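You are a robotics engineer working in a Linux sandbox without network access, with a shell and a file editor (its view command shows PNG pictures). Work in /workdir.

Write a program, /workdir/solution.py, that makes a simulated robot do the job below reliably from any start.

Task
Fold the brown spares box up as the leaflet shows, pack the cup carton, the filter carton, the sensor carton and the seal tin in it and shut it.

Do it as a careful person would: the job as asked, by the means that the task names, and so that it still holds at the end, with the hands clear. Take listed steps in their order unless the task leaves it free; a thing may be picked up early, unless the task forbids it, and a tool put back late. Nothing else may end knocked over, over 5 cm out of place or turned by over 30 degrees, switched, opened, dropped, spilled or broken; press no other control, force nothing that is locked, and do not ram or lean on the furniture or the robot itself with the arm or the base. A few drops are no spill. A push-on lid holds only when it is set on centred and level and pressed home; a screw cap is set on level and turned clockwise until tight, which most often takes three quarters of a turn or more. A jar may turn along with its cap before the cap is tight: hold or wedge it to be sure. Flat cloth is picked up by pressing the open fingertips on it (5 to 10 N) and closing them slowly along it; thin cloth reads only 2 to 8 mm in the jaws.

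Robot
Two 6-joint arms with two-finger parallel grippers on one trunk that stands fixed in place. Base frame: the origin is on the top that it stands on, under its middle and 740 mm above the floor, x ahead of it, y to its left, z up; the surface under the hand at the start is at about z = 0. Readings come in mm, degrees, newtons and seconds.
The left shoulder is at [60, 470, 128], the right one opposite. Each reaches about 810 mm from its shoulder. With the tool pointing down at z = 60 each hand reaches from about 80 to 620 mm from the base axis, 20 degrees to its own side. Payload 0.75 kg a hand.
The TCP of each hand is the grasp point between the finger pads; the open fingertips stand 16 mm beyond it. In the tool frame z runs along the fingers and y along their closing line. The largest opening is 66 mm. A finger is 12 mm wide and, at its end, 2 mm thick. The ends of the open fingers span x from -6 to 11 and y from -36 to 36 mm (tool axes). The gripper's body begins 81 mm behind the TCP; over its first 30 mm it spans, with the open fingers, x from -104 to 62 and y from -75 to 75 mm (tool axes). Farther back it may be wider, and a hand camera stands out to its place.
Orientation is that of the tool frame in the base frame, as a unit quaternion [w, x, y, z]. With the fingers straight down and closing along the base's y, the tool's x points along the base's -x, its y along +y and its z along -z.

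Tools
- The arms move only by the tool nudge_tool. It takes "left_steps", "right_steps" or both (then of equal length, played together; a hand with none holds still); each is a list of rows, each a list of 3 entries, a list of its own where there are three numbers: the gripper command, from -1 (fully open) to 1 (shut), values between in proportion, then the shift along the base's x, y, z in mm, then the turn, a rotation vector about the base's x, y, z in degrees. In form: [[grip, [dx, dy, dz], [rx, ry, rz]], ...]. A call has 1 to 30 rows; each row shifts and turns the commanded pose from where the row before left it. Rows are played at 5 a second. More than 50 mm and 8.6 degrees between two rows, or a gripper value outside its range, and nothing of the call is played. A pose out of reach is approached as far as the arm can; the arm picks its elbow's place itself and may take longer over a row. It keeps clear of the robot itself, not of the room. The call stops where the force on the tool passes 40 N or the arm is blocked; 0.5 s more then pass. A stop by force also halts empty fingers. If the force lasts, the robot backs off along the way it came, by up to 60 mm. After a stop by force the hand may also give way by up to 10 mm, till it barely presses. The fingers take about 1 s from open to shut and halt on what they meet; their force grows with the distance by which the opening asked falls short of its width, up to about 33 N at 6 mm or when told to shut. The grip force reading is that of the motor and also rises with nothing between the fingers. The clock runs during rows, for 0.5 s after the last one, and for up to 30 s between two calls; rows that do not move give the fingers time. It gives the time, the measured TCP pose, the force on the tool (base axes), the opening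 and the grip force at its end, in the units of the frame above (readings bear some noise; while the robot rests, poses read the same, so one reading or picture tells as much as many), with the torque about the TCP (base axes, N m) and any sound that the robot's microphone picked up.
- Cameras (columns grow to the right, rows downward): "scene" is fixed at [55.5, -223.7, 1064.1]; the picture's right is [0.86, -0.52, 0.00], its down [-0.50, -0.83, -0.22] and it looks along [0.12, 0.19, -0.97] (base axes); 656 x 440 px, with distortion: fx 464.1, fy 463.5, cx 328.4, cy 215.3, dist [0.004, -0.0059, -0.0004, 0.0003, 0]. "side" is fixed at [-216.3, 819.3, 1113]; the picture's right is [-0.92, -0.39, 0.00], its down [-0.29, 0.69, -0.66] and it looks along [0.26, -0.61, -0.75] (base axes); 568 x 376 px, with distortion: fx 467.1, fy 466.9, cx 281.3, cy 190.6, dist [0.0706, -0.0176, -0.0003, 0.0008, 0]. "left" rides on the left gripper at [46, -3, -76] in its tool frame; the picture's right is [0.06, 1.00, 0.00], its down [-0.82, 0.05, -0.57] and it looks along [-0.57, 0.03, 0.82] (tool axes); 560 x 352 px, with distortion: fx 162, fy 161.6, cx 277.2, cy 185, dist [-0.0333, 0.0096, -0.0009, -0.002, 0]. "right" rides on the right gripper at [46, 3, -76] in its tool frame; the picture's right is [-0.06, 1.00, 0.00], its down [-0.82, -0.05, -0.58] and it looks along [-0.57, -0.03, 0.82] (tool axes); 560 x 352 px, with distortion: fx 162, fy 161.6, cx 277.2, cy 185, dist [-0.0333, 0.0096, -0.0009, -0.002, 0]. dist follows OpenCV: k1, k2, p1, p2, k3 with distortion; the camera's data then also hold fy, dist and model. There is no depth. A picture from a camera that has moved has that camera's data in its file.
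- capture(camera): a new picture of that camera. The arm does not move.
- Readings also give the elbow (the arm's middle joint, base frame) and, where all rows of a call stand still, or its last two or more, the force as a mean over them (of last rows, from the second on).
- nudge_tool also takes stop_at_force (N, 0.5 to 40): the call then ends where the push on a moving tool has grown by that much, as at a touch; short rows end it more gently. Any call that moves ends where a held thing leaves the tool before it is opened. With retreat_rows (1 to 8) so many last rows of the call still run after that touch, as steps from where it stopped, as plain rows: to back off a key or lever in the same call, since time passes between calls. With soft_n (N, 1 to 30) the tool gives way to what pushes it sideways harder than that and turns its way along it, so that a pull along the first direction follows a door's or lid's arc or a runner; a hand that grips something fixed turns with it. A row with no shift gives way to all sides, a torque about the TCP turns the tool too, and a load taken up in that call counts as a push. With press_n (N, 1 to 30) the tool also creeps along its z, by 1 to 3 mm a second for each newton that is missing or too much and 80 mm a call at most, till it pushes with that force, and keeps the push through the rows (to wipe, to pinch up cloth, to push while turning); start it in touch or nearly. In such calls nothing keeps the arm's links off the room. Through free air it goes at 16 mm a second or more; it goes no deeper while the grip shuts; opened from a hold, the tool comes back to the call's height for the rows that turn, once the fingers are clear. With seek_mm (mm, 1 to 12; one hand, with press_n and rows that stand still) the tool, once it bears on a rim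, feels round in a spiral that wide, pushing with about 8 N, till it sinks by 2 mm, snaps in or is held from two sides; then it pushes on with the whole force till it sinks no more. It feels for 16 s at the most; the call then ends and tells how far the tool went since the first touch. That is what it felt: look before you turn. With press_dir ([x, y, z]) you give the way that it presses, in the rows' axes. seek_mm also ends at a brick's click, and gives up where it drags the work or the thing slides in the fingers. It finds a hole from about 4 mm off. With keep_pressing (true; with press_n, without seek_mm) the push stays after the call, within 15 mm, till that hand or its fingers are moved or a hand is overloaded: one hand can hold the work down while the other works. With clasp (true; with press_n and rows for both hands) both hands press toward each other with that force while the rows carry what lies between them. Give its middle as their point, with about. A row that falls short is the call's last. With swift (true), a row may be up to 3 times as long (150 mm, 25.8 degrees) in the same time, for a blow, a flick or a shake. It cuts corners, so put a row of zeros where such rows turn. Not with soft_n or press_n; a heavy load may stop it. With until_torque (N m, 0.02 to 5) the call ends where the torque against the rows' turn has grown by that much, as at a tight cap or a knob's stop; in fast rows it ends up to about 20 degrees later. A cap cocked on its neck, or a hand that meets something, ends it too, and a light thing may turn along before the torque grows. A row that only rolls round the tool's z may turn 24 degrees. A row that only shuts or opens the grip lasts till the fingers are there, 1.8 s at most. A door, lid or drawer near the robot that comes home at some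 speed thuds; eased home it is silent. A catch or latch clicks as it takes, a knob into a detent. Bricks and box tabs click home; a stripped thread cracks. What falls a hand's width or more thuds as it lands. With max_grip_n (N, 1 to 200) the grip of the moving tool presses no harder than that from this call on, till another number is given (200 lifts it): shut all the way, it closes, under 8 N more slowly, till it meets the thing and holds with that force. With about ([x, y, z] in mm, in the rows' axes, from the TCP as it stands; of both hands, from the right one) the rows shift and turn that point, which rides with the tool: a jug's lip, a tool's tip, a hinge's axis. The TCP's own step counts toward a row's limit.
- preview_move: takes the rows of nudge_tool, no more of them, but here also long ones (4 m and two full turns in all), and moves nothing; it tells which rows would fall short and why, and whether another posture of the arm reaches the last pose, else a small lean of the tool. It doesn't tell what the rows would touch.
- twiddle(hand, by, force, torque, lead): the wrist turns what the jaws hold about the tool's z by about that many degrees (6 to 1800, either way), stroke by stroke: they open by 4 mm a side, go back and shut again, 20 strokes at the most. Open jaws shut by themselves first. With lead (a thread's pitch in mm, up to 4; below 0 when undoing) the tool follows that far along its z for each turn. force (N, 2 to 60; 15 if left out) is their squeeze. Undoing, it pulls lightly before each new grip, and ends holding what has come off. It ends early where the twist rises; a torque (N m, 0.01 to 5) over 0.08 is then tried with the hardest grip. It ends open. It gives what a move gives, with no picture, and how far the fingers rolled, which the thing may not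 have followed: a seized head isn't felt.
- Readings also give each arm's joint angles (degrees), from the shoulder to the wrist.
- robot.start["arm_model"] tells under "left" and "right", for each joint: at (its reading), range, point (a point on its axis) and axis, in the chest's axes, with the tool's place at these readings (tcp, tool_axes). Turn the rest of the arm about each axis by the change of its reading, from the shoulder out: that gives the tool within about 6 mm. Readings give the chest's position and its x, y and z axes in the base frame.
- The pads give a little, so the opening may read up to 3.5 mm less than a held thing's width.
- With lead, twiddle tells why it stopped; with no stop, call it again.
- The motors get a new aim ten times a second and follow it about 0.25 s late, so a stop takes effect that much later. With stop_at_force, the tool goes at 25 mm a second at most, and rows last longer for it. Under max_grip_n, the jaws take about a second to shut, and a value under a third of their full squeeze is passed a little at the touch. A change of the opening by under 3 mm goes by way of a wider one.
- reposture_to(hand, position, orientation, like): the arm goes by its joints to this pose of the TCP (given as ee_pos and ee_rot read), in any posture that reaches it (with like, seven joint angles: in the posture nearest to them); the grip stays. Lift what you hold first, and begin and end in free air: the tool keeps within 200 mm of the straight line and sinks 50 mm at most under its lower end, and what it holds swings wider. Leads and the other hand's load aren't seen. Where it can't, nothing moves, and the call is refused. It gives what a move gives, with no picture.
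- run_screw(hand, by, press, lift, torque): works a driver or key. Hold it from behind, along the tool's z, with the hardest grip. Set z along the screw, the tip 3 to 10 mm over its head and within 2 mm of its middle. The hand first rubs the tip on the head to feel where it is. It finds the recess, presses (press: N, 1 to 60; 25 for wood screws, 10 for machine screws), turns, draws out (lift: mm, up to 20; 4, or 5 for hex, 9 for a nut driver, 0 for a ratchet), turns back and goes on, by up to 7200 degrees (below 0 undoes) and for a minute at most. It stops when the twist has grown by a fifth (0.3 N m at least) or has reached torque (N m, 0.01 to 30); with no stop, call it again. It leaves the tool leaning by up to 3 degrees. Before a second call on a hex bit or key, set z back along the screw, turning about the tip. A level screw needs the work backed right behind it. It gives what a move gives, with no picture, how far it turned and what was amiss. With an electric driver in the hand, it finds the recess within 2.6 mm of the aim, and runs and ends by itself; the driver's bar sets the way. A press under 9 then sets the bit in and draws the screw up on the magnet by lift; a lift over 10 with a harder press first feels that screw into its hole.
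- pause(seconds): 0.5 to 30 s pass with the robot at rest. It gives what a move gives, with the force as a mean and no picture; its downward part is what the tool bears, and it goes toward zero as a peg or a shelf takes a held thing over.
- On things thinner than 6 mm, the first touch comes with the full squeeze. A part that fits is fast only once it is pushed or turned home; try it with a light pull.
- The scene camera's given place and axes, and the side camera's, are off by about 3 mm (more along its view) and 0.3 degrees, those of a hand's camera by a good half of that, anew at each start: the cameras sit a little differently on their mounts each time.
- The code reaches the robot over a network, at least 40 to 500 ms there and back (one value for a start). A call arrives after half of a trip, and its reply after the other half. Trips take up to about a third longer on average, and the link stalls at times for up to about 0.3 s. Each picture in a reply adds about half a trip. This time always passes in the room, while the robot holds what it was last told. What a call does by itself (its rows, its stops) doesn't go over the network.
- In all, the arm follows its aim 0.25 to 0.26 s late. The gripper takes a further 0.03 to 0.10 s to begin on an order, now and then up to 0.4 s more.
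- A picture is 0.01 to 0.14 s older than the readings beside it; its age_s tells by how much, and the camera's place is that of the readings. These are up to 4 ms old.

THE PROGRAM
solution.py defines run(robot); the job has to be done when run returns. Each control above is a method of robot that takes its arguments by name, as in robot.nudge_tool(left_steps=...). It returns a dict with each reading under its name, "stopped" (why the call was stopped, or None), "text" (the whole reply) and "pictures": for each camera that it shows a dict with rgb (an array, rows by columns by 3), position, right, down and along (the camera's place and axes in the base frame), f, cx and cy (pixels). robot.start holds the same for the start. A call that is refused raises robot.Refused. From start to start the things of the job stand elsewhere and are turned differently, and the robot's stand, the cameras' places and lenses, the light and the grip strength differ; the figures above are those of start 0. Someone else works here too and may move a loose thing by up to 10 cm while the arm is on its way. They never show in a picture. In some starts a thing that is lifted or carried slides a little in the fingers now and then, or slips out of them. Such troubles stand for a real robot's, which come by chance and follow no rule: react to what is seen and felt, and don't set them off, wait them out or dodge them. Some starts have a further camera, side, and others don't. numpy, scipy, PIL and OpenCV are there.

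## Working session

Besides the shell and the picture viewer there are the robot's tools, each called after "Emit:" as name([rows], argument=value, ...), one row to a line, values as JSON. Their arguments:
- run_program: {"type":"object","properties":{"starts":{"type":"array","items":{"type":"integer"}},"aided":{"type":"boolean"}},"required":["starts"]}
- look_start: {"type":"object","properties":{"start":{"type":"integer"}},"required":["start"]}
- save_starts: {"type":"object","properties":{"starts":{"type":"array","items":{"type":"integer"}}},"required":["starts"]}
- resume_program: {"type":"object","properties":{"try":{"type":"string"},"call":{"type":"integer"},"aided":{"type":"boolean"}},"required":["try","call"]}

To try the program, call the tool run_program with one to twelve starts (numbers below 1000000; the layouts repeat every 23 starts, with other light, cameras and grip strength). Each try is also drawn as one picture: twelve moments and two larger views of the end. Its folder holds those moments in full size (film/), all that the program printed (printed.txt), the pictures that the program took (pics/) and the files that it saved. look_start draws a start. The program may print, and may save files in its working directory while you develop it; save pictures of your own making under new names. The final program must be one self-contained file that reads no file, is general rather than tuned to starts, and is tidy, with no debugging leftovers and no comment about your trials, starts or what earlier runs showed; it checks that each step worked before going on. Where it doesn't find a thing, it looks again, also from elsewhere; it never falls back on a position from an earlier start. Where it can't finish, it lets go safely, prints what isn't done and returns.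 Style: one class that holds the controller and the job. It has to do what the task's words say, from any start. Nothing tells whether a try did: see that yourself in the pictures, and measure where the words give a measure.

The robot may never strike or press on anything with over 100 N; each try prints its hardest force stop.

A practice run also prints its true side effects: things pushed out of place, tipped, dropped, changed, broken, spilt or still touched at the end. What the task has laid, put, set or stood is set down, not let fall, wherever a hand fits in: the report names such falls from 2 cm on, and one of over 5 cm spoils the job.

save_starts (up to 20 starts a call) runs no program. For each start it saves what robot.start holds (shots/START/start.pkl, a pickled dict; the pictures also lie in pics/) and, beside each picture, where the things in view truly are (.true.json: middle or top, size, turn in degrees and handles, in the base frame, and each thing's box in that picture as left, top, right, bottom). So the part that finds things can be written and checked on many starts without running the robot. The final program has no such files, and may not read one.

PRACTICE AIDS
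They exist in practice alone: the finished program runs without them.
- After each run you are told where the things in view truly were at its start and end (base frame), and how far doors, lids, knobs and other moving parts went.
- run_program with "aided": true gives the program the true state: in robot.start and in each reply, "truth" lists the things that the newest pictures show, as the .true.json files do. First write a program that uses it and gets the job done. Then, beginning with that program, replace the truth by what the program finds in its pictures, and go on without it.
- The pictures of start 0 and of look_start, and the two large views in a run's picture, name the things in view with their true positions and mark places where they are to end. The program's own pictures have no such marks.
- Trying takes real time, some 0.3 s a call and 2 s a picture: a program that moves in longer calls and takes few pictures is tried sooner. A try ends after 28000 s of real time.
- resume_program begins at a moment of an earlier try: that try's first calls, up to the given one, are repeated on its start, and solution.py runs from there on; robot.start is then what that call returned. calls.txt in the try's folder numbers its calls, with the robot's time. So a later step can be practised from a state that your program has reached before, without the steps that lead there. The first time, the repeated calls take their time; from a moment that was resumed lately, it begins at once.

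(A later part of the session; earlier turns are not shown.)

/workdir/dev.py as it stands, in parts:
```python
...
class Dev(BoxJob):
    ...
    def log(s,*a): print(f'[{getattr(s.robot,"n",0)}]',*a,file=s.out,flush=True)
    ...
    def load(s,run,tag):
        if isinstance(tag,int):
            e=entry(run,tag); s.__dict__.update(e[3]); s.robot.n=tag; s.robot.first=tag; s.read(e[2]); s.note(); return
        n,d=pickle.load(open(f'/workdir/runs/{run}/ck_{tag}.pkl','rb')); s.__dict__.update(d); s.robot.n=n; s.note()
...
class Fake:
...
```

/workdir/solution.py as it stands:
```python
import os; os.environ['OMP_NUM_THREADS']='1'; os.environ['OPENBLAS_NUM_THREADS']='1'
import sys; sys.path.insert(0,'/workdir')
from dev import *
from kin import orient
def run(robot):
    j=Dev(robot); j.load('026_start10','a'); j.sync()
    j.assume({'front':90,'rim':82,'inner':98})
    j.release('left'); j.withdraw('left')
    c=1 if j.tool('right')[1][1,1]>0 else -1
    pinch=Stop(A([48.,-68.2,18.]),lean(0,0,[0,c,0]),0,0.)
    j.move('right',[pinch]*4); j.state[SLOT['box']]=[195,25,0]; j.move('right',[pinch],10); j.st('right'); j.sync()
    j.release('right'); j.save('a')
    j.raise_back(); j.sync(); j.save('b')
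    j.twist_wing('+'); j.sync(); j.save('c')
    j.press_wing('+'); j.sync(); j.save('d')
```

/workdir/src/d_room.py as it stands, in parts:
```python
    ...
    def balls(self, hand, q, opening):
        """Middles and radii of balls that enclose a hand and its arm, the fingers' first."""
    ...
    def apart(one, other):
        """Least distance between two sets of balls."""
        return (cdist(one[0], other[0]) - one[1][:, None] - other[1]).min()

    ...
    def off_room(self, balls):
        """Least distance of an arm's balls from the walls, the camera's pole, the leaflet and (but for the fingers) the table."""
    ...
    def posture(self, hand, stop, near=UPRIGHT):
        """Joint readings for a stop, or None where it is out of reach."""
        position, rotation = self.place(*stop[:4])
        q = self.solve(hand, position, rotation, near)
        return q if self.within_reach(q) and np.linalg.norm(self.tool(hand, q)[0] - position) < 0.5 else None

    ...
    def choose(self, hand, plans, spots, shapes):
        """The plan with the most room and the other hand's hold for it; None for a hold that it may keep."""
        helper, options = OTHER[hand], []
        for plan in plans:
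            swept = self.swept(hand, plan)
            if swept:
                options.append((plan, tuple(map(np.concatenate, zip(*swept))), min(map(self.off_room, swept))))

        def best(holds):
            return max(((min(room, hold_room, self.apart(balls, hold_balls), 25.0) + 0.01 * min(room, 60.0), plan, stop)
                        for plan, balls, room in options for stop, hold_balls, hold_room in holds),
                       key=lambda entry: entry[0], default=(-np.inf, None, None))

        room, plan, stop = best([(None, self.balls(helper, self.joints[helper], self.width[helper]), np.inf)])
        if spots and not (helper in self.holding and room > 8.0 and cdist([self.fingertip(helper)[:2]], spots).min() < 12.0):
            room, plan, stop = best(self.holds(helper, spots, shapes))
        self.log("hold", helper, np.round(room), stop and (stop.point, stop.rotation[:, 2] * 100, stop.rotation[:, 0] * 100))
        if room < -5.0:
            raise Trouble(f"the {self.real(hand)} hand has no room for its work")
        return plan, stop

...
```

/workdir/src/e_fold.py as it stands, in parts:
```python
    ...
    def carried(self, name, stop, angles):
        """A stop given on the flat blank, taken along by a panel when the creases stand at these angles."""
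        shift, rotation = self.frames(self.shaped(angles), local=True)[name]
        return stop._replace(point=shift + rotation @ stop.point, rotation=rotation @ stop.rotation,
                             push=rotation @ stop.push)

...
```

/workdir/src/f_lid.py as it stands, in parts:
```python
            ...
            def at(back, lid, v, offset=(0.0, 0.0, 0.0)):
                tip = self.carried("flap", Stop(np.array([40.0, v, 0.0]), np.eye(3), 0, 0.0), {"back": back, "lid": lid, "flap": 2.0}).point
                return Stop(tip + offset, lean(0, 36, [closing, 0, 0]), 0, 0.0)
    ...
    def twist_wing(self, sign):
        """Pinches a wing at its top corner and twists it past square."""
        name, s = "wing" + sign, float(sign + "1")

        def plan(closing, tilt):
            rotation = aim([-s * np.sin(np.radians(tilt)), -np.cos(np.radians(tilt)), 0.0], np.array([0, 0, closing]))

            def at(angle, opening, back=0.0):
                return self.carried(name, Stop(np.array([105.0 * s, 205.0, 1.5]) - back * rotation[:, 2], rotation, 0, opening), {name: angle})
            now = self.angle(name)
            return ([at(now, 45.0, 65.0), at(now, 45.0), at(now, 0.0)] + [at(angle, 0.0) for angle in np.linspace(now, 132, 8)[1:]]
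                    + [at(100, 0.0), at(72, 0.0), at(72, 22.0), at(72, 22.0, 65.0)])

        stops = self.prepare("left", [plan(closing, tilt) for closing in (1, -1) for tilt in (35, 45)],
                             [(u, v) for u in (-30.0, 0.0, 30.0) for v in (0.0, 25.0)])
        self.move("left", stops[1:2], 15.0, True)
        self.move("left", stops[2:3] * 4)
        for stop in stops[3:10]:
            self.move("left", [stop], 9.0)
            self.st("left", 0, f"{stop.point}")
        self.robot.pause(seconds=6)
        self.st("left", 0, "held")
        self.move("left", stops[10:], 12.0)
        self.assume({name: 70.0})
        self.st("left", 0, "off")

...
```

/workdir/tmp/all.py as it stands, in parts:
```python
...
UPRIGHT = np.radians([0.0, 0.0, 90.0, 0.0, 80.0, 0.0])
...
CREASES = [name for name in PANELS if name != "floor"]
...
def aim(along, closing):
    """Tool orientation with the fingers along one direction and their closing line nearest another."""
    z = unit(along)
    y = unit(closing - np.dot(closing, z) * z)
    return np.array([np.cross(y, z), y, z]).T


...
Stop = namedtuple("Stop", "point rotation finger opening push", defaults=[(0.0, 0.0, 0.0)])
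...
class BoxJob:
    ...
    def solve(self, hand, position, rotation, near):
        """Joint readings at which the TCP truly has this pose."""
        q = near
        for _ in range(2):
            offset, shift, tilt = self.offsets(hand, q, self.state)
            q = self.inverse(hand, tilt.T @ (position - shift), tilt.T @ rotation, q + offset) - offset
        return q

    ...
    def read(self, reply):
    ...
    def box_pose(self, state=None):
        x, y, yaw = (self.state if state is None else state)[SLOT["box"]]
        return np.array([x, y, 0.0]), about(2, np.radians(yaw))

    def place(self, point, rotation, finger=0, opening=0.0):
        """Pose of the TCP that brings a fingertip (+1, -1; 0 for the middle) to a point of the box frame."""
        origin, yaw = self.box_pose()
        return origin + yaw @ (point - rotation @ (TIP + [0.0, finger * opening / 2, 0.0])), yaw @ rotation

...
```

```bash
cd /workdir; cat dev.py mock.py res.sh; cat tmp/starts.txt
```

```text
import pickle, numpy as np, time, sys, glob, os, cv2
from PIL import Image
np.set_printoptions(precision=1,suppress=True,linewidth=200)
def source(parts=None):
    return ''.join(open(f).read() for f in sorted(glob.glob('/workdir/src/*.py')))
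G={'__name__':'dev'}
open('/workdir/tmp/all.py','w').write(source())
exec(compile(source(),'/workdir/tmp/all.py','exec'),G); globals().update({k:v for k,v in G.items() if not k.startswith('__')})
TN={'front':'front wall','rim':'wall top','inner':'inner wall','back':'back wall','lid':'lid','flap':'lid flap'}
for s,n in (('+','right'),('-','left')): TN.update({'side'+s:n+' side','front ear'+s:n+' front ear','back ear'+s:n+' back ear','wing'+s:n+' lid wing'})
class Rec:
    def __init__(s,robot):
        s.robot=robot; s.start=robot.start; s.Refused=robot.Refused; s.f=open('log.pkl','wb'); s.n=0; s.last=robot.start; s.job=None
        pickle.dump(('start',{},robot.start,None),s.f)
    def __getattr__(s,n):
        def f(**k):
            r=getattr(s.robot,n)(**k); s.n+=1; s.last=r
            if 'time_s' in r: s.time=r['time_s']; s.moved=r
            pickle.dump((n,k,r,s.job.snap() if s.job else None),s.f); s.f.flush(); return r
        return f
def readlog(d):
    out=[]
    with open(d+'/log.pkl','rb') as f:
        while True:
            try: out.append(pickle.load(f))
            except EOFError: return out
def truth_of(r,mirrored=False):
    T={t['name']:t for t in r.get('truth',[])}; out={}
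    for k,n in TN.items():
        if mirrored: k=k.translate(str.maketrans('+-','-+'))
        if 'brown spares box '+n in T: out[k]=T['brown spares box '+n]['now']
    if 'brown spares box' in T:
        b=T['brown spares box']; out['box']=[b['centre'][0],b['centre'][1],b['yaw'],b['tilt'],b['centre'][2]]
        if mirrored: out['box'][1]*=-1; out['box'][2]=(360-b['yaw'])%360-180
    return out
class Dev(BoxJob):
    def __init__(s,robot,record=True):
        s.out=open('out.txt','a') if record else sys.stdout
        super().__init__(Rec(robot) if record else robot)
        if record: s.robot.job=s
    def log(s,*a): print(f'[{getattr(s.robot,"n",0)}]',*a,file=s.out,flush=True)
    def snap(s): return {k:v for k,v in s.__dict__.items() if k not in ('robot','out','edges') and not callable(v)}
    def save(s,tag):
        pickle.dump((s.robot.n,s.snap()),open(f'ck_{tag}.pkl','wb')); pickle.dump(s.robot.moved,open(f'ck_{tag}.last','wb')); s.log('CHECKPOINT',tag,'call',s.robot.n,'t',s.robot.time)
    def load(s,run,tag):
        if isinstance(tag,int):
            e=entry(run,tag); s.__dict__.update(e[3]); s.robot.n=tag; s.robot.first=tag; s.read(e[2]); s.note(); return
        n,d=pickle.load(open(f'/workdir/runs/{run}/ck_{tag}.pkl','rb')); s.__dict__.update(d); s.robot.n=n; s.note()
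    def note(s): open('first.txt','w').write(str(s.robot.n))
    def truth(s): return truth_of(s.robot.last,s.mirrored)
    def tell(s,*a):
        t=s.truth(); s.log(*a,'| T',{k:v for k,v in t.items() if k=='box' or abs(v)>.9})
    def adopt(s):
        for k,v in s.truth().items():
            if k!='box': s.state[SLOT[k]]=v
    def play(s,tracks,free=False,**k):
        n=max(len(t) for t in tracks.values()); worst=1e9
        for i in range(n):
            c=[(tracks[h][min(i,len(tracks[h])-1)][:2] if h in tracks else (s.goal.get(h,s.joints[h]),s.grip[h])) for h in HANDS]
            worst=min(worst,s.apart(s.balls('left',*c[0]),s.balls('right',*c[1])))
        if worst<5: s.log('CLOSE arms',round(worst))
        o,Y=s.box_pose()
        for h,t in tracks.items():
            bad={}
            for q,op,_ in t[::-2]:
                P,n=hull_points(op); P=P[P[:,2]<-24]; p,R=s.tool(h,q); W=p+P@R.T
                g=panel_gaps(s,(W-o)@Y); g['table']=W[:,2]; g['pole']=np.hypot(W[:,0],W[:,1])-25
                for name,d in g.items():
                    if d.min()<3 and d.min()<bad.get(name,(9,))[0]: bad[name]=(round(d.min()),P[d.argmin()].round().astype(int).tolist())
            if bad: s.log('CLOSE',h,bad)
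        return super().play(tracks,free,**k)
    def go(s,h,stops,step=12,free=False,**k):
        Y=s.box_pose()[1]
        s.play({h:s.track(h,[(s.place(A(p,float),R,f,o),o,Y@A(push,float)) for p,R,f,o,push in stops],step)},free=free,**k)
    def sync(s):
        b=s.truth().get('box')
        if b and not hasattr(s.robot.robot,'mock'): s.state[SLOT['box']]=[b[0]+4.6,b[1]+.7,b[2]]; s.adopt()
    def st(s,h,f=0,tag=''):
        t=s.truth(); b=t.pop('box',None); o=s.__dict__.setdefault('_told',{})
        ch=' '.join(f"{k.replace('front ear','fe').replace('back ear','be')}={v:.0f}" for k,v in t.items() if abs(v-o.get(k,0))>1.4); o.update({k:v for k,v in t.items() if abs(v-o.get(k,0))>1.4})
        s.log(tag,h[0],'tip',s.fingertip(h,f),'F',s.force[h].round(),'w',s.width[h],'box',b and [int(x) for x in b[:4]],ch)
    def draw(s,view,state=None):
        im=view['rgb'].clip(0,255).astype(np.uint8).copy()
        if 'matched' in view and state is None:
            e,o,f=view['matched']
            for p,oo,ff,b in zip(e['pixels'],o,f,e['behind']):
                if ff or np.isinf(b): im[int(round(p[1])),int(round(p[0]))]=(0,0,255) if ff and abs(oo)<1 else (255,0,0)
        else:
            e=s.seen_edges(view,s.state if state is None else state)
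            for p,b in zip(e['pixels'],e['behind']):
                if b>.99: im[int(round(p[1])),int(round(p[0]))]=(0,0,255)
        return im
def grid(ims,cols,path,scale=1):
    h=max(i.shape[0] for i in ims); w=max(i.shape[1] for i in ims)
    o=np.zeros(((len(ims)+cols-1)//cols*h,cols*w,3),np.uint8)
    for k,i in enumerate(ims): o[k//cols*h:k//cols*h+i.shape[0],k%cols*w:k%cols*w+i.shape[1]]=i
    if scale!=1: o=cv2.resize(o,None,fx=scale,fy=scale,interpolation=cv2.INTER_CUBIC if scale>1 else cv2.INTER_AREA)
    Image.fromarray(o).save(path)
class Fake:
    def __init__(s,start): s.start=start; s.last=start; s.n=0
def shot(n): return pickle.load(open(f'/workdir/shots/{n}/start.pkl','rb'))
def lastrun(k=1): return sorted(glob.glob('/workdir/runs/*'))[-k]
Z=np.zeros(3); A=np.array
def resume(robot,run,call=None):
    """Dev with the controller state as it was after a given call of an earlier run."""
    j=Dev(robot)
    if isinstance(call,str): j.load(run,call)
    return j
def hull_points(opening):
    secs=[(16,-2.6,9.4,0,2),(8,-6,11.5,0,4.5),(0,-9,14,.5,7.5),(-20,-17,17,2,16),(-40,-28,27,4,26),(-75,-28,27,5,27)]
    P=[]
    for z in np.arange(16,-76,-4.):
        c=[np.interp(-z,[-s[0] for s in secs],[s[k] for s in secs]) for k in range(1,5)]
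        for x in np.linspace(c[0],c[1],5):
            for y in (c[2],(c[2]+c[3])/2,c[3]): P+=[(x,opening/2+y,z),(x,-opening/2-y,z)]
    n=len(P)
    for lo,hi in (((-40,-75,-105),(35,75,-75)),((40,-12,-95),(62,12,-73)),((-120,-25,-148),(-40,25,-100)),((-38,-38,-230),(38,38,-105))):
        P+=[(x,y,z) for x in np.linspace(lo[0],hi[0],6) for y in np.linspace(lo[1],hi[1],11) for z in np.linspace(lo[2],hi[2],4)]
    return np.array(P),n
def panel_gaps(j,pts,state=None):
    out={}
    for name,(sh,R) in j.frames(state,local=True).items():
        l=(pts-sh)@R; c=j.outline(name); s=np.roll(c,-1,0)-c; n=unit(np.stack([s[:,1],-s[:,0]],1))
        d=np.maximum(((l[:,None,:2]-c)*n).sum(2).max(1),0); e=np.maximum(np.abs(l[:,2]-1.5)-1.5,0); out[name]=np.hypot(d,e)
    return out
def leaflet_of(n):
    import json
    for f in glob.glob(f'/workdir/shots/{n%23}/pics/*.true.json'):
        for t in json.load(open(f))['things']:
            if t['name']=='leaflet':
                Y=turn([0,0,t['yaw']]); return A([*t['centre'][:2],0])-96.5*Y[:,1], Y@turn([60,0,0])

def entry(run,call):
    d='/workdir/runs/'+run; first=int(open(d+'/first.txt').read()) if os.path.exists(d+'/first.txt') else 0
    return readlog(d)[call-first]
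"""kinematic dry run: python3 mock.py START | RUN CALL"""
import os; os.environ['OMP_NUM_THREADS']='1'; os.environ['OPENBLAS_NUM_THREADS']='1'
import sys,copy,runpy; sys.path.insert(0,'/workdir')
from dev import *
class Mock:
    class Refused(Exception): pass
    mock=True
    def __init__(s,start,pics):
        s.start=start; s.r=copy.copy(start); s.pics=pics; s.t=0; s.n=0; s.r['text']=''; s.r['stopped']=None
        s.p={h:np.array(start[h+'_ee_pos']) for h in HANDS}; s.R={h:Rotation.from_quat(np.roll(start[h+'_ee_rot'],-1)).as_matrix() for h in HANDS}
        s.q={h:np.radians(np.delete(start[h+'_joint angles'],2)) for h in HANDS}
    def out(s):
        for h in HANDS:
            s.q[h]=BoxJob.inverse(h,s.p[h],s.R[h],s.q[h])
            s.r[h+'_ee_pos']=s.p[h].tolist(); s.r[h+'_ee_rot']=np.roll(Rotation.from_matrix(s.R[h]).as_quat(),1).tolist(); s.r[h+'_joint angles']=np.insert(np.degrees(s.q[h]),2,0).tolist()
        s.n+=1; s.r['time_s']=round(s.t,1); s.r['pictures']={}; return copy.copy(s.r)
    def nudge_tool(s,**k):
        for h in HANDS:
            rows=k.get(h+'_steps',[])
            assert len(rows)<=30
            for g,d,r in rows:
                assert np.linalg.norm(d)<=50 and np.linalg.norm(r)<=8.6 and abs(g)<=1,(g,d,r)
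                s.p[h]=s.p[h]+d; s.R[h]=turn(r)@s.R[h]; s.q[h]=BoxJob.inverse(h,s.p[h],s.R[h],s.q[h]); s.r[h+'_grip_width']=33*(1-g)
        s.t+=.7+.2*max(len(k.get(h+'_steps',[])) for h in HANDS); return s.out()
    def reposture_to(s,hand,position,orientation,like):
        s.p[hand]=np.array(position); s.R[hand]=Rotation.from_quat(np.roll(orientation,-1)).as_matrix(); s.q[hand]=np.radians(np.delete(like,2)); s.t+=3; return s.out()
    def pause(s,seconds): s.t+=seconds; return s.out()
    def capture(s,camera):
        p=dict(s.pics[camera]); p['rgb']=p['rgb']*0
        if camera in HANDS:
            y=3*SIGN[camera]; R=s.R[camera]; p['position']=s.p[camera]+R@[46,y,-76]
            p['right']=R@[-.02*y,1,0]; p['down']=R@[-.82,-y/60,-.57]; p['along']=R@[-.57,-.01*y,.82]
        s.t+=.4; return {'pictures':{camera:p},'text':'','stopped':None,'truth':s.r.get('truth',[])}
if __name__=='__main__':
    if len(sys.argv)>2:
        st=entry(sys.argv[1],int(sys.argv[2]))[2] if sys.argv[2].isdigit() else pickle.load(open(f'/workdir/runs/{sys.argv[1]}/ck_{sys.argv[2]}.last','rb')); pics=shot(int(sys.argv[1].split('start')[1].split('_')[0])%23)['pictures']
    else: st=shot(int(sys.argv[1])); pics=st['pictures']
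    os.makedirs('/workdir/tmp/mock',exist_ok=True); os.chdir('/workdir/tmp/mock'); open('out.txt','w')
    m=Mock(st,pics); runpy.run_path('/workdir/solution.py')['run'](m); print('mock ok, calls',m.n,'time',round(m.t))
cd /workdir; d=$(ls -d runs/* | tail -1); echo $d; cut -c1-${1:-220} $d/out.txt
0 ['scene', 'right', 'left', 'side'] [290.2, -4.4, 205.8] [283.1, -394.8, 322.2] [  55.5 -223.7 1064.1]
    brown spares box [159.0, 139.0, 2.0] [193.0, 143.0, 3.0] 18.0
    leaflet [486.0, 77.0, 133.0] [420.0, 193.0, 265.0] -90.0
    cup carton [87.0, -313.0, 15.0] [56.0, 38.0, 22.0] 79.0
    filter carton [108.0, -228.0, 14.0] [54.0, 34.0, 20.0] 70.0
    sensor carton [169.0, -335.0, 14.0] [52.0, 32.0, 20.0] 72.0
    seal tin [192.0, -251.0, 14.0] [42.0, 42.0, 19.0] 75.0
   other []
1 ['scene', 'right', 'left', 'side'] [396.7, 469.2, 276.0] [329.7, -382.8, 281.2] [  63.3  -54.1 1146.3]
    brown spares box [163.0, 87.0, 2.0] [193.0, 143.0, 3.0] 0.0
    leaflet [471.0, 79.0, 133.0] [420.0, 193.0, 265.0] -73.0
    cup carton [127.0, -287.0, 15.0] [56.0, 38.0, 22.0] -174.0
    filter carton [40.0, -291.0, 14.0] [54.0, 34.0, 20.0] 177.0
    sensor carton [124.0, -202.0, 14.0] [52.0, 32.0, 20.0] 179.0
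    seal tin [37.0, -204.0, 14.0] [42.0, 42.0, 19.0] -178.0
   other ['spares tray']
2 ['scene', 'right', 'left', 'side'] [331.4, 342.7, 310.1] [396.1, -470.0, 204.5] [ 529.4 -388.4 1357.7]
    brown spares box [179.0, -135.0, 2.0] [193.0, 143.0, 3.0] -145.0
    cup carton [260.0, 365.0, 15.0] [56.0, 38.0, 22.0] -74.0
    filter carton [280.0, 280.0, 14.0] [54.0, 34.0, 20.0] -83.0
    sensor carton [177.0, 347.0, 14.0] [52.0, 32.0, 20.0] -81.0
    seal tin [194.0, 261.0, 14.0] [42.0, 42.0, 19.0] -78.0
   other ['spares tray']
3 ['scene', 'right', 'left', 'side'] [395.4, 471.0, 204.7] [372.7, -469.4, 299.4] [ -70.5   12.2 1160.2]
    brown spares box [184.0, 133.0, 2.0] [193.0, 143.0, 3.0] 27.0
    leaflet [486.0, 111.0, 133.0] [420.0, 193.0, 265.0] -78.0
    cup carton [120.0, -290.0, 15.0] [56.0, 38.0, 22.0] 148.0
    filter carton [49.0, -239.0, 14.0] [54.0, 34.0, 20.0] 139.0
    sensor carton [170.0, -221.0, 14.0] [52.0, 32.0, 20.0] 141.0
    seal tin [101.0, -169.0, 14.0] [42.0, 42.0, 19.0] 144.0
   other []
4 ['scene', 'right', 'left', 'side'] [290.1, -12.0, 204.9] [319.3, -357.6, 283.4] [-307.6  198.8 1352.5]
    brown spares box [179.0, 67.0, 2.0] [193.0, 143.0, 3.0] 37.0
    leaflet [468.0, 33.0, 133.0] [420.0, 193.0, 265.0] -91.0
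    cup carton [271.0, -327.0, 15.0] [56.0, 38.0, 22.0] -83.0
    filter carton [277.0, -414.0, 14.0] [54.0, 34.0, 20.0] -92.0
    sensor carton [186.0, -332.0, 14.0] [52.0, 32.0, 20.0] -90.0
    seal tin [190.0, -419.0, 14.0] [42.0, 42.0, 19.0] -87.0
   other ['spares tray']
5 ['scene', 'right', 'left', 'side'] [374.1, 454.2, 273.5] [396.0, -470.6, 204.4] [ 436.1  -54.6 1097.6]
    brown spares box [174.0, -128.0, 2.0] [193.0, 143.0, 3.0] 160.0
    cup carton [253.0, 334.0, 15.0] [56.0, 38.0, 22.0] -86.0
    filter carton [254.0, 247.0, 14.0] [54.0, 34.0, 20.0] -95.0
    sensor carton [168.0, 334.0, 14.0] [52.0, 32.0, 20.0] -93.0
    seal tin [167.0, 247.0, 14.0] [42.0, 42.0, 19.0] -90.0
   other ['spares tray']
6 ['scene', 'right', 'left', 'side'] [395.8, 469.7, 204.9] [273.1, -317.7, 326.7] [-100.5 -208.5 1077.3]
    brown spares box [151.0, 105.0, 2.0] [193.0, 143.0, 3.0] 0.0
    leaflet [473.0, 155.0, 133.0] [420.0, 193.0, 265.0] -84.0
    cup carton [161.0, -297.0, 15.0] [56.0, 38.0, 22.0] -155.0
    filter carton [80.0, -329.0, 14.0] [54.0, 34.0, 20.0] -164.0
    sensor carton [130.0, -218.0, 14.0] [52.0, 32.0, 20.0] -162.0
    seal tin [48.0, -248.0, 14.0] [42.0, 42.0, 19.0] -159.0
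   other ['spares tray']
7 ['scene', 'right', 'left', 'side'] [312.8, 486.3, 260.9] [290.2, 0.3, 206.1] [ 405.3  276.7 1102.2]
    brown spares box [187.0, -119.0, 2.0] [193.0, 143.0, 3.0] -151.0
    cup carton [55.0, 317.0, 15.0] [56.0, 38.0, 22.0] -24.0
    filter carton [133.0, 277.0, 14.0] [54.0, 34.0, 20.0] -33.0
    sensor carton [15.0, 242.0, 14.0] [52.0, 32.0, 20.0] -31.0
    seal tin [91.0, 200.0, 14.0] [42.0, 42.0, 19.0] -28.0
   other []
8 ['scene', 'right', 'left', 'side'] [396.8, 470.1, 290.4] [310.4, -280.6, 295.1] [-153.4   68.3 1043.9]
    brown spares box [224.0, 93.0, 2.0] [193.0, 143.0, 3.0] -9.0
    cup carton [165.0, -276.0, 15.0] [56.0, 38.0, 22.0] 93.0
    filter carton [165.0, -189.0, 14.0] [54.0, 34.0, 20.0] 84.0
    sensor carton [250.0, -276.0, 14.0] [52.0, 32.0, 20.0] 86.0
    seal tin [252.0, -189.0, 14.0] [42.0, 42.0, 19.0] 89.0
   other ['spares tray']
9 ['scene', 'right', 'left', 'side'] [395.6, 469.8, 204.1] [320.0, -366.9, 332.3] [-130.6  207.  1038.1]
    brown spares box [186.0, 85.0, 2.0] [193.0, 143.0, 3.0] 11.0
    leaflet [470.0, 126.0, 133.0] [420.0, 193.0, 265.0] -74.0
    cup carton [195.0, -299.0, 15.0] [56.0, 38.0, 22.0] 110.0
    filter carton [170.0, -216.0, 14.0] [54.0, 34.0, 20.0] 101.0
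    sensor carton [276.0, -276.0, 14.0] [52.0, 32.0, 20.0] 103.0
    seal tin [253.0, -192.0, 14.0] [42.0, 42.0, 19.0] 106.0
   other ['spares tray']
10 ['scene', 'right', 'left', 'side'] [353.1, 32.6, 205.1] [397.6, -448.7, 276.4] [ -15.4 -311.4 1056.2]
    brown spares box [216.0, 93.0, 2.0] [193.0, 143.0, 3.0] 1.0
    leaflet [492.0, 107.0, 133.0] [420.0, 193.0, 265.0] -85.0
    cup carton [227.0, -287.0, 15.0] [56.0, 38.0, 22.0] 140.0
    filter carton [164.0, -227.0, 14.0] [54.0, 34.0, 20.0] 131.0
    sensor carton [286.0, -226.0, 14.0] [52.0, 32.0, 20.0] 133.0
    seal tin [224.0, -164.0, 14.0] [42.0, 42.0, 19.0] 136.0
   other []
11 ['scene', 'right', 'left', 'side'] [396.5, 469.5, 256.6] [349.6, -386.8, 262.4] [-134.7 -171.5 1112.9]
    brown spares box [196.0, 145.0, 2.0] [193.0, 143.0, 3.0] -2.0
    leaflet [469.0, 114.0, 133.0] [420.0, 193.0, 265.0] -85.0
    cup carton [71.0, -310.0, 15.0] [56.0, 38.0, 22.0] 122.0
    filter carton [29.0, -234.0, 14.0] [54.0, 34.0, 20.0] 113.0
    sensor carton [146.0, -270.0, 14.0] [52.0, 32.0, 20.0] 115.0
    seal tin [106.0, -193.0, 14.0] [42.0, 42.0, 19.0] 118.0
   other ['spares tray']
12 ['scene', 'right', 'left', 'side'] [395.0, 469.6, 204.6] [311.5, -358.4, 335.5] [  13.1   53.6 1104. ]
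    brown spares box [201.0, 98.0, 2.0] [193.0, 143.0, 3.0] -9.0
    leaflet [477.0, 147.0, 133.0] [420.0, 193.0, 265.0] -98.0
    cup carton [191.0, -346.0, 15.0] [56.0, 38.0, 22.0] 114.0
    filter carton [161.0, -265.0, 14.0] [54.0, 34.0, 20.0] 105.0
    sensor carton [271.0, -317.0, 14.0] [52.0, 32.0, 20.0] 107.0
    seal tin [242.0, -235.0, 14.0] [42.0, 42.0, 19.0] 110.0
   other ['spares tray']
13 ['scene', 'right', 'left', 'side'] [395.5, 469.6, 204.9] [255.4, -392.5, 321.5] [ -34.3  235.9 1071.7]
    brown spares box [168.0, 62.0, 2.0] [193.0, 143.0, 3.0] 8.0
    leaflet [483.0, 123.0, 133.0] [420.0, 193.0, 265.0] -105.0
    cup carton [159.0, -270.0, 15.0] [56.0, 38.0, 22.0] 87.0
    filter carton [169.0, -183.0, 14.0] [54.0, 34.0, 20.0] 78.0
    sensor carton [244.0, -280.0, 14.0] [52.0, 32.0, 20.0] 80.0
    seal tin [255.0, -194.0, 14.0] [42.0, 42.0, 19.0] 83.0
   other ['spares tray']
14 ['scene', 'right', 'left', 'side'] [395.3, 471.0, 204.2] [295.7, -384.3, 336.2] [ -48.   -49.2 1105.3]
    brown spares box [185.0, 80.0, 2.0] [193.0, 143.0, 3.0] -10.0
    leaflet [491.0, 154.0, 133.0] [420.0, 193.0, 265.0] -75.0
    cup carton [184.0, -250.0, 15.0] [56.0, 38.0, 22.0] -166.0
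    filter carton [98.0, -265.0, 14.0] [54.0, 34.0, 20.0] -175.0
    sensor carton [169.0, -166.0, 14.0] [52.0, 32.0, 20.0] -173.0
    seal tin [83.0, -180.0, 14.0] [42.0, 42.0, 19.0] -170.0
   other ['spares tray']
15 ['scene', 'right', 'left', 'side'] [268.9, 231.4, 320.8] [353.3, -23.4, 204.8] [-13.7 234.  983. ]
    brown spares box [172.0, -143.0, 2.0] [193.0, 143.0, 3.0] 146.0
    cup carton [268.0, 191.0, 15.0] [56.0, 38.0, 22.0] -168.0
    filter carton [182.0, 178.0, 14.0] [54.0, 34.0, 20.0] -177.0
    sensor carton [256.0, 275.0, 14.0] [52.0, 32.0, 20.0] -175.0
    seal tin [170.0, 264.0, 14.0] [42.0, 42.0, 19.0] -172.0
   other ['spares tray']
16 ['scene', 'right', 'left', 'side'] [396.1, 470.0, 204.1] [312.2, -395.8, 320.3] [-104.7 -155.4 1048.6]
    brown spares box [210.0, 67.0, 2.0] [193.0, 143.0, 3.0] 4.0
    leaflet [492.0, 79.0, 133.0] [420.0, 193.0, 265.0] -90.0
    cup carton [157.0, -241.0, 15.0] [56.0, 38.0, 22.0] 29.0
    filter carton [235.0, -203.0, 14.0] [54.0, 34.0, 20.0] 20.0
    sensor carton [193.0, -318.0, 14.0] [52.0, 32.0, 20.0] 22.0
    seal tin [272.0, -282.0, 14.0] [42.0, 42.0, 19.0] 25.0
   other ['spares tray']
17 ['scene', 'right', 'left', 'side'] [395.3, 469.5, 204.4] [257.0, -360.8, 322.1] [-214.9 -250.7 1359.1]
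    brown spares box [198.0, 61.0, 2.0] [193.0, 143.0, 3.0] -3.0
    leaflet [464.0, 181.0, 133.0] [420.0, 193.0, 265.0] -82.0
    cup carton [175.0, -285.0, 15.0] [56.0, 38.0, 22.0] 80.0
    filter carton [196.0, -201.0, 14.0] [54.0, 34.0, 20.0] 71.0
    sensor carton [258.0, -306.0, 14.0] [52.0, 32.0, 20.0] 73.0
    seal tin [280.0, -222.0, 14.0] [42.0, 42.0, 19.0] 76.0
   other ['spares tray']
18 ['scene', 'right', 'left', 'side'] [289.7, 5.5, 204.9] [341.1, -351.7, 309.6] [  92.5 -189.4 1043.5]
    brown spares box [179.0, 113.0, 2.0] [193.0, 143.0, 3.0] 17.0
    leaflet [476.0, 113.0, 133.0] [420.0, 193.0, 265.0] -99.0
    cup carton [258.0, -282.0, 15.0] [56.0, 38.0, 22.0] -168.0
    filter carton [171.0, -294.0, 14.0] [54.0, 34.0, 20.0] -177.0
    sensor carton [246.0, -197.0, 14.0] [52.0, 32.0, 20.0] -175.0
    seal tin [160.0, -208.0, 14.0] [42.0, 42.0, 19.0] -172.0
   other []
19 ['scene', 'right', 'left', 'side'] [374.3, 411.7, 238.5] [395.7, -470.8, 204.2] [ 404.6  -44.7 1089.3]
    brown spares box [146.0, -144.0, 2.0] [193.0, 143.0, 3.0] -165.0
    cup carton [134.0, 312.0, 15.0] [56.0, 38.0, 22.0] -42.0
    filter carton [195.0, 250.0, 14.0] [54.0, 34.0, 20.0] -51.0
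    sensor carton [72.0, 254.0, 14.0] [52.0, 32.0, 20.0] -49.0
    seal tin [132.0, 190.0, 14.0] [42.0, 42.0, 19.0] -46.0
   other ['spares tray']
20 ['scene', 'right', 'left', 'side'] [289.8, -14.1, 204.6] [402.7, -387.8, 232.8] [  71.5  229.8 1091. ]
    brown spares box [135.0, 146.0, 2.0] [193.0, 143.0, 3.0] -3.0
    leaflet [494.0, 149.0, 133.0] [420.0, 193.0, 265.0] -99.0
    cup carton [259.0, -284.0, 15.0] [56.0, 38.0, 22.0] -176.0
    filter carton [172.0, -286.0, 14.0] [54.0, 34.0, 20.0] 175.0
    sensor carton [258.0, -199.0, 14.0] [52.0, 32.0, 20.0] 177.0
    seal tin [171.0, -199.0, 14.0] [42.0, 42.0, 19.0] -180.0
   other ['spares tray']
21 ['scene', 'right', 'left', 'side'] [396.8, 469.7, 263.5] [347.2, -348.2, 268.6] [ -12.1  -41.2 1081.5]
    brown spares box [205.0, 77.0, 2.0] [193.0, 143.0, 3.0] -1.0
    leaflet [488.0, 150.0, 133.0] [420.0, 193.0, 265.0] -77.0
    cup carton [273.0, -243.0, 15.0] [56.0, 38.0, 22.0] -143.0
    filter carton [200.0, -291.0, 14.0] [54.0, 34.0, 20.0] -152.0
    sensor carton [227.0, -172.0, 14.0] [52.0, 32.0, 20.0] -150.0
    seal tin [153.0, -218.0, 14.0] [42.0, 42.0, 19.0] -147.0
   other ['spares tray']
22 ['scene', 'right', 'left', 'side'] [289.9, -3.3, 205.3] [286.4, -305.3, 301.0] [ 111.9   14.2 1023.6]
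    brown spares box [174.0, 99.0, 2.0] [193.0, 143.0, 3.0] -21.0
    leaflet [490.0, 124.0, 133.0] [420.0, 193.0, 265.0] -85.0
    cup carton [139.0, -197.0, 15.0] [56.0, 38.0, 22.0] 27.0
    filter carton [219.0, -163.0, 14.0] [54.0, 34.0, 20.0] 18.0
    sensor carton [171.0, -276.0, 14.0] [52.0, 32.0, 20.0] 20.0
    seal tin [252.0, -243.0, 14.0] [42.0, 42.0, 19.0] 23.0
   other ['spares tray']
```

```bash
cd /workdir; ls pics tmp runs runs/026_start10 runs/026_start10/film | head -150; python3 mock.py 026_start10 a 2>&1 | tail -3; grep -E "CLOSE|hold " tmp/mock/out.txt | cut -c1-250
```

```text
pics:

runs:
003_start1
004_start17
005_start10
005_start33
005_start56
006_start10
007_start10
008_start10
009_start10
010_start10
011_start10
012_start10
013_start10
014_start10
015_start10
016_start10
017_start10
018_start10
019_start10
020_start10
021_start10
022_start10
023_start10
024_start10
025_start10
026_start10

runs/026_start10:
calls.txt
ck_a.last
ck_a.pkl
film
film.png
first.txt
log.pkl
out.txt
printed.txt
solution.py

runs/026_start10/film:
00_375s.png
01_375s.png
02_395s.png
03_395s.png
04_395s.png
05_395s.png
06_416s.png
07_416s.png
08_416s.png
09_416s.png
10_430s.png
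11_430s.png

tmp:
a.png
all.py
an1.py
an2.py
an3.py
an4.py
b.png
cal1.pkl
cal1.py
cal10.pkl
cal2.py
cal33.pkl
carve.py
fr.pkl
mock
rect.py
starts.txt
t1.py
  File "/workdir/tmp/all.py", line 687, in choose
    raise Trouble(f"the {self.real(hand)} hand has no room for its work")
dev.Trouble: the left hand has no room for its work
[182] CLOSE left {'side+': (2, [21, 5, -28])}
[189] hold left 26.0 None
[193] hold right 14.0 None
[206] CLOSE right {'rim': (3, [-40, -75, -85]), 'inner': (3, [-40, 0, -85]), 'side+': (0, [-40, 15, -75])}
[207] CLOSE right {'side+': (2, [21, 18, -28])}
[208] hold right -32.0 (array([-30. ,   0. ,   4.5]), array([ 20.4,  15.9, -96.6]), array([-18.7, -96.2, -19.8]))
```

View /workdir/start0/pics/000_side.png

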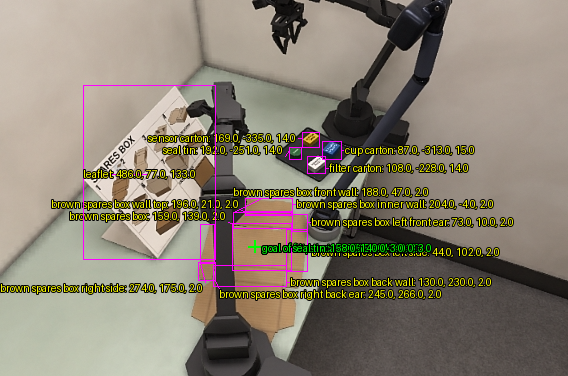

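```bash
cd /workdir; cat > tmp/dbg.py <<'E'
import sys,re
s=open('/workdir/src/d_room.py').read()
s=s.replace('''        self.log("hold", helper, np.round(room),''','''        self.log("opts", [(round(r), p[1].rotation[:, 0].round(1)) for p, b, r in options], [(round(self.apart(b, self.balls(helper, self.posture(helper, stop), 0.0)))) for p, b, r in options] if stop else None)
        self.log("hold", helper, np.round(room),''')
open('/workdir/src/d_room.py','w').write(s)
E
python3 tmp/dbg.py; python3 mock.py 026_start10 a 2>&1 | tail -1; cut -c1-250 tmp/mock/out.txt | tail -22
```

```text
dev.Trouble: the left hand has no room for its work
[189] CHECKPOINT a call 189 t 13.1
[189] opts [(74, array([-0. ,  0.9,  0.4]))] None
[189] hold left 26.0 None
[193] lifted r tip [95.  18.8 42.6] F [-0. -1. -6.] w 0.0 box [204, 89, 3, 0] 
[193] opts [(13, array([ 0. ,  0.8, -0.6])), (13, array([ 0. , -0.8,  0.6]))] None
[193] hold right 14.0 None
[195] under l tip [ 45.9 259.4  27.3] F [-0. -6. 17.] w 0.0 box [204, 89, 3, 0] 
[196] down r tip [ 83.6  15.3 -23.7] F [-0. -1. -6.] w 0.0 box [204, 89, 3, 0] 
[197] [ 40.  269.7  49. ] l tip [ 42.9 261.7  64. ] F [-0. -6. 17.] w 0.0 box [204, 89, 3, 0] 
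[198] [ 40.  253.7  84. ] l tip [ 43.2 245.8  99. ] F [-0. -6. 17.] w 0.0 box [204, 89, 3, 0] 
[199] [ 40.  227.  121.6] l tip [ 43.7 219.1 137. ] F [-0. -6. 17.] w 0.0 box [204, 89, 3, 0] 
[200] [ 40.  193.  152.8] l tip [ 44.3 184.8 164.5] F [-0. -6. 17.] w 0.0 box [204, 89, 3, 0] 
[201] [ 40.  153.2 176.3] l tip [ 47.3 143.7 189. ] F [-0. -6. 17.] w 0.0 box [204, 89, 3, 0] 
[202] [ 40.  125.9 189.2] l tip [ 47.4 115.9 202.1] F [-0. -6. 17.] w 0.0 box [204, 89, 3, 0] 
[203] [ 40.   92.5 195.1] l tip [ 47.4  82.2 208.3] F [-0. -6. 17.] w 0.0 box [204, 89, 3, 0] 
[204] [ 40.   53.6 194.4] l tip [ 47.4  43.  208. ] F [-0. -6. 17.] w 0.0 box [204, 89, 3, 0] 
[206] off l tip [ 43.  222.4 164.6] F [-0. -6. 17.] w 0.0 box [204, 89, 3, 0] 
[206] CLOSE right {'rim': (3, [-40, -75, -85]), 'inner': (3, [-40, 0, -85]), 'side+': (0, [-40, 15, -75])}
[207] CLOSE right {'side+': (2, [21, 18, -28])}
[208] CHECKPOINT b call 208 t 58.5
[208] opts [(-32, array([-0.8,  0.3,  0.5])), (-32, array([-0.7,  0.4,  0.6]))] [12, -9]
[208] hold right -32.0 (array([-30. ,   0. ,   4.5]), array([ 20.4,  15.9, -96.6]), array([-18.7, -96.2, -19.8]))
```

```bash
cd /workdir; cat > tmp/t2.py <<'E'
import sys; sys.path.insert(0,'/workdir')
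from dev import *
import os; os.chdir('/workdir/tmp/mock')
st=pickle.load(open('/workdir/runs/026_start10/ck_a.last','rb'))
j=Dev(Fake(st),False); n,d=pickle.load(open('ck_b.pkl','rb')); j.__dict__.update(d)
print(j.box_pose(), j.leaflet, {n:j.angle(n) for n in CREASES})
name,s='wing+',1
for closing in (1,-1):
  for tilt in (15,25,35,45):
    rotation = aim([-s * np.sin(np.radians(tilt)), -np.cos(np.radians(tilt)), 0.0], np.array([0, 0, closing]))
    for angle in (0,60,130):
        stop=j.carried(name, Stop(np.array([105.0 * s, 205.0, 1.5]) , rotation, 0, 0), {name: angle})
        p,R=j.place(*stop[:4]); q=j.solve('left',p,R,UPRIGHT); b=j.balls('left',q,0)
        local = (b[0] - j.leaflet[0]) @ j.leaflet[1]
        g=np.linalg.norm(local - np.clip(local, [-210.0, 0.0, -200.0], [210.0, 305.0, 0.0]), axis=1)-b[1]
        print(closing,tilt,angle,p,R[:,2]*100,np.degrees(q).round(),round(j.off_room(b)),g.argmin(),round(g.min()))
E
python3 tmp/t2.py
```

```text
(array([195.,  25.,   0.]), array([[ 1., -0.,  0.],
       [ 0.,  1.,  0.],
       [ 0.,  0.,  1.]])) (array([395.9,  98.6,   0. ]), array([[ 0.1,  0.5, -0.9],
       [-1. ,  0. , -0.1],
       [ 0. ,  0.9,  0.5]])) {'front': 90.0, 'rim': 82.0, 'inner': 98.0, 'back': 52.0, 'lid': 0.1601169464149212, 'flap': -0.29628225615759474, 'side+': 88.0, 'front ear+': 80.0, 'back ear+': 80.0, 'wing+': -0.2943177304046409, 'side-': 86.0, 'front ear-': 80.0, 'back ear-': 80.0, 'wing-': -0.4672824925096871}
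1 15 0 [300.9 188.5 119.7] [-25.9 -59.3 -76.3] [  28.    3.  117.   49.   66. -181.] 82 18 82
1 15 60 [293.9 179.  127.1] [-12.9 -41.6 -90. ] [ 37.  -0. 114.  31.  62. 141.] 82 14 95
1 15 130 [278.1 180.1 126.3] [ 16.6 -43.6 -88.4] [ 46. -11. 126.  19.  41.  88.] 44 20 127
1 25 0 [303.7 188.3 119.4] [-42.3 -55.6 -71.6] [  26.   10.  110.   48.   77. -182.] 66 18 66
1 25 60 [295.3 176.9 128.3] [-21.1 -26.7 -94. ] [ 40.   5. 106.  24.  72. 147.] 88 14 90
1 25 130 [276.3 178.2 127.3] [ 27.2 -30.  -91.4] [ 54. -10. 124.  -1.  44. 110.] 43 5 149
1 35 0 [306.4 187.7 118.7] [-57.4 -50.3 -64.7] [ 25.  17. 103.  48.  88. 178.] 48 23 48
1 35 60 [296.7 174.5 129. ] [-28.7 -11.  -95.2] [ 42.  11.  97.  19.  83. 151.] 85 14 85
1 35 130 [274.5 176.  127.8] [ 36.9 -15.6 -91.6] [ 61.  -7. 121. -17.  51. 127.] 52 5 150
1 45 0 [308.9 186.9 117.7] [-70.7 -43.4 -55.8] [  25.   24.   96.   48.   98. -182.] 14 23 14
1 45 60 [298.  171.9 129.3] [-35.4   5.  -93.4] [ 44.  17.  88.  15.  93. 154.] 78 14 78
1 45 130 [272.9 173.7 128. ] [ 45.5  -0.6 -89.1] [ 66.  -3. 117. -27.  60. 139.] 70 5 150
-1 15 0 [307.4 187.4 118.4] [-25.9 -59.3 -76.3] [ 27.   4. 116.  48.  66.  -1.] 23 20 23
-1 15 60 [297.2 173.5 129.2] [-12.9 -41.6 -90. ] [ 38.   0. 113.  31.  62. -39.] 84 13 93
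-1 15 130 [273.9 175.1 128. ] [ 16.6 -43.6 -88.4] [ 48. -11. 126.  18.  41. -90.] 43 0 149
-1 25 0 [309.8 186.5 117.2] [-42.3 -55.6 -71.6] [ 26.  11. 109.  48.  77.  -2.] 0 20 0
-1 25 60 [298.4 170.9 129.3] [-21.1 -26.7 -94. ] [ 40.   6. 104.  24.  72. -33.] 87 13 87
-1 25 130 [272.3 172.7 127.9] [ 27.2 -30.  -91.4] [ 55.  -9. 123.  -2.  44. -68.] 44 0 150
-1 35 0 [312.  185.3 115.7] [-57.4 -50.3 -64.7] [ 25.  18. 102.  48.  88.  -2.] -20 20 -20
-1 35 60 [299.5 168.3 128.9] [-28.7 -11.  -95.2] [ 42.  12.  95.  19.  83. -29.] 81 13 81
-1 35 130 [271.  170.2 127.4] [ 36.9 -15.6 -91.6] [ 62.  -6. 120. -17.  51. -51.] 54 0 150
-1 45 0 [313.7 184.  113.9] [-70.7 -43.4 -55.8] [26. 25. 94. 48. 98. -2.] -32 20 -32
-1 45 60 [300.4 165.7 128.1] [-35.4   5.  -93.4] [ 44.  18.  87.  15.  94. -26.] 74 13 74
-1 45 130 [269.8 167.8 126.4] [ 45.5  -0.6 -89.1] [ 67.  -2. 117. -27.  60. -40.] 74 0 151
```

```bash
cd /workdir; python3 - <<'E'
import re
s=open('src/d_room.py').read()
s=re.sub(r'        self.log\("opts".*\n','',s); open('src/d_room.py','w').write(s)
s=open('src/f_lid.py').read()
s=s.replace("np.linspace(now, 132, 8)[1:]","np.linspace(now, 112, 8)[1:]").replace("[at(100, 0.0), at(72, 0.0), at(72, 22.0), at(72, 22.0, 65.0)]","[at(85, 0.0), at(62, 0.0), at(62, 22.0), at(62, 22.0, 65.0)]").replace("for tilt in (35, 45)]","for tilt in (15, 25, 35)]").replace("{name: 70.0}","{name: 62.0}")
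open('src/f_lid.py','w').write(s)
E
python3 -c "
import pickle
s=pickle.load(open('shots/10/start.pkl','rb'))
print([j['range'] for j in s['arm_model']['left']['joints']] if 'joints' in s['arm_model']['left'] else s['arm_model']['left'])"
python3 mock.py 026_start10 a 2>&1 | tail -1; grep -E "CLOSE|hold " tmp/mock/out.txt | cut -c1-250
```

```text
{'at': [56.18, 41.99, 0.0, 29.84, 0.04, 109.14, 56.08], 'range': [[-175.0, 175.0], [-104.0, 70.0], [0.0, 0.0], [2.0, 178.0], [-175.0, 175.0], [-105.0, 126.0], [-175.0, 175.0]], 'point': [[60.0, 470.0, -48.0], [60.0, 470.0, 0.0], [60.0, 470.0, 0.0], [196.3, 266.5, 183.2], [302.1, 108.6, 245.5], [355.0, 29.7, 276.7], [353.9, 31.1, 172.0]], 'axis': [[0.0, 0.0, -1.0], [0.8308, 0.5566, 0.0], [0.0, 0.0, 0.0], [0.8308, 0.5566, 0.0], [-0.5288, 0.7894, -0.3118], [0.8309, 0.5564, -0.0006], [0.0099, -0.0137, 0.9999]], 'slides': [False, False, False, False, False, False, False], 'tcp': [353.1, 32.4, 77.0], 'tool_axes': [[-1.0, 0.0011, 0.0091], [0.0012, 0.9999, 0.0137], [-0.0091, 0.0137, -0.9999]]}
mock ok, calls 61 time 146
[182] CLOSE left {'side+': (2, [21, 5, -28])}
[189] hold left 26.0 None
[193] hold right 14.0 None
[206] CLOSE right {'rim': (3, [-40, -75, -85]), 'inner': (3, [-40, 0, -85]), 'side+': (0, [-40, 15, -75])}
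[207] CLOSE right {'side+': (2, [21, 18, -28])}
[208] hold right 23.0 (array([-30. ,   0. ,   4.5]), array([ 20.4,  15.9, -96.6]), array([-81.2, -52.4, -25.8]))
[220] CLOSE left {'flap': (1, [27, -26, -40])}
[221] CLOSE left {'lid': (0, [21, -20, -28]), 'flap': (0, [23, -13, -32])}
[223] CLOSE left {'flap': (0, [27, -26, -40]), 'lid': (0, [21, -20, -28])}
[224] hold right 20.0 (array([-30. ,   0. ,   4.5]), array([ 20.4,  15.9, -96.6]), array([-18.7, -96.2, -19.8]))
[225] CLOSE right {'floor': (0, [10, 3, -28]), 'front': (0, [53, -12, -80]), 'rim': (0, [20, -30, -75]), 'inner': (0, [27, -26, -52]), 'side-': (0, [35, 30, -75]), 'front ear-': (0, [35, -30, -75]), 'table': (-2, [21, -20, -28])}
[226] CLOSE right {'front': (2, [27, -27, -60]), 'rim': (0, [27, -27, -60]), 'inner': (0, [27, -26, -40])}
```

Emit:
resume_program(try="026_start10", call=182, aided=true)

```text
start 10: the program ran to its end; ended at 570 s after 54 calls; force stops 0; side effects: sb box is still touched; picture: runs/027_start10/film.png
truly, at the start (base frame, mm): brown spares box middle [216.0, 93.0, 2.0], turned 1.0 degrees; cup carton middle [227.0, -287.0, 15.0], turned 140.0 degrees; brown spares box inside top [215.0, 95.0, 3.0], turned 1.0 degrees; filter carton middle [164.0, -227.0, 14.0], turned 131.0 degrees; sensor carton middle [286.0, -226.0, 14.0], turned 133.0 degrees; seal tin middle [224.0, -164.0, 14.0], turned 136.0 degrees; leaflet middle [492.0, 107.0, 133.0], turned -85.0 degrees; brown spares box right front ear middle [338.0, -2.0, 2.0], turned to -0.0 degrees (shut 90.0, open 0.0); brown spares box right side middle [336.0, 96.0, 2.0], turned to 0.0 degrees (shut 90.0, open 0.0); brown spares box front wall middle [218.0, -3.0, 2.0], turned to -0.0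 degrees (shut 90.0, open 0.0); brown spares box wall top middle [218.0, -30.0, 2.0], turned to -0.0 degrees (shut 90.0, open 0.0); brown spares box inner wall middle [219.0, -57.0, 2.0], turned to 0.0 degrees (shut 90.0, open 0.0); brown spares box right back ear middle [334.0, 191.0, 2.0], turned to 0.0 degrees (shut 90.0, open 0.0); brown spares box back wall middle [213.0, 189.0, 2.0], turned to -0.0 degrees (shut 90.0, open 0.0); brown spares box left front ear middle [97.0, -7.0, 2.0], turned to -0.0 degrees (shut 90.0, open 0.0); brown spares box right lid wing middle [322.0, 285.0, 2.0], turned to 0.0 degrees (shut 90.0, open 0.0)
truly, at the end (base frame, mm): brown spares box middle [186.0, 15.0, 1.0], turned 1.0 degrees; cup carton middle [227.0, -287.0, 15.0], turned 140.0 degrees; brown spares box inside top [186.0, 17.0, 3.0], turned 1.0 degrees; filter carton middle [164.0, -227.0, 14.0], turned 131.0 degrees; sensor carton middle [286.0, -226.0, 14.0], turned 133.0 degrees; seal tin middle [224.0, -164.0, 14.0], turned 136.0 degrees; brown spares box left side middle [90.0, 14.0, 26.0], turned to 89.1 degrees (shut 90.0, open 0.0); brown spares box inner wall middle [187.0, -49.0, 27.0], turned to 97.4 degrees (shut 90.0, open 0.0); brown spares box left back ear middle [115.0, 88.0, 26.0], turned to 78.9 degrees (shut 90.0, open 0.0); brown spares box front wall middle [187.0, -56.0, 26.0], turned to 89.5 degrees (shut 90.0, open 0.0); brown spares box wall top middle [187.0, -53.0, 50.0], turned to 81.7 degrees (shut 90.0, open 0.0); brown spares box back wall middle [185.0, 111.0, 2.0], turned to 2.3 degrees (shut 90.0, open 0.0); brown spares box right back ear middle [256.0, 89.0, 26.0], turned to 79.8 degrees (shut 90.0, open 0.0); brown spares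 box right front ear middle [255.0, -52.0, 26.0], turned to 89.6 degrees (shut 90.0, open 0.0); brown spares box right side middle [283.0, 17.0, 26.0], turned to 89.8 degrees (shut 90.0, open 0.0); brown spares box right lid wing middle [295.0, 198.0, 36.0], turned to 0.8 degrees (shut 90.0, open 0.0)
truly, parts that move: brown spares box right front ear turns from 90 (shut) to 0 (open) degrees: -0 at the start, -0 to 89.8 on the way, 89.6 at the end; brown spares box right side turns from 90 (shut) to 0 (open) degrees: 0 at the start, 0 to 91.8 on the way, 89.8 at the end; brown spares box front wall turns from 90 (shut) to 0 (open) degrees: -0 at the start, -0 to 90.4 on the way, 89.5 at the end; brown spares box wall top turns from 90 (shut) to 0 (open) degrees: -0 at the start, -0 to 82.1 on the way, 81.7 at the end; brown spares box inner wall turns from 90 (shut) to 0 (open) degrees: 0 at the start, 0 to 110.5 on the way, 97.4 at the end; brown spares box right back ear turns from 90 (shut) to 0 (open) degrees: 0 at the start, 0 to 80.6 on the way, 79.8 at the end; brown spares box back wall turns from 90 (shut) to 0 (open) degrees: -0 at the start, -1 to 17.4 on the way, 2.3 at the end; brown spares box left front ear turns from 90 (shut) to 0 (open) degrees: -0 at the start, -0 to -0 on the way, -0 at the end
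```

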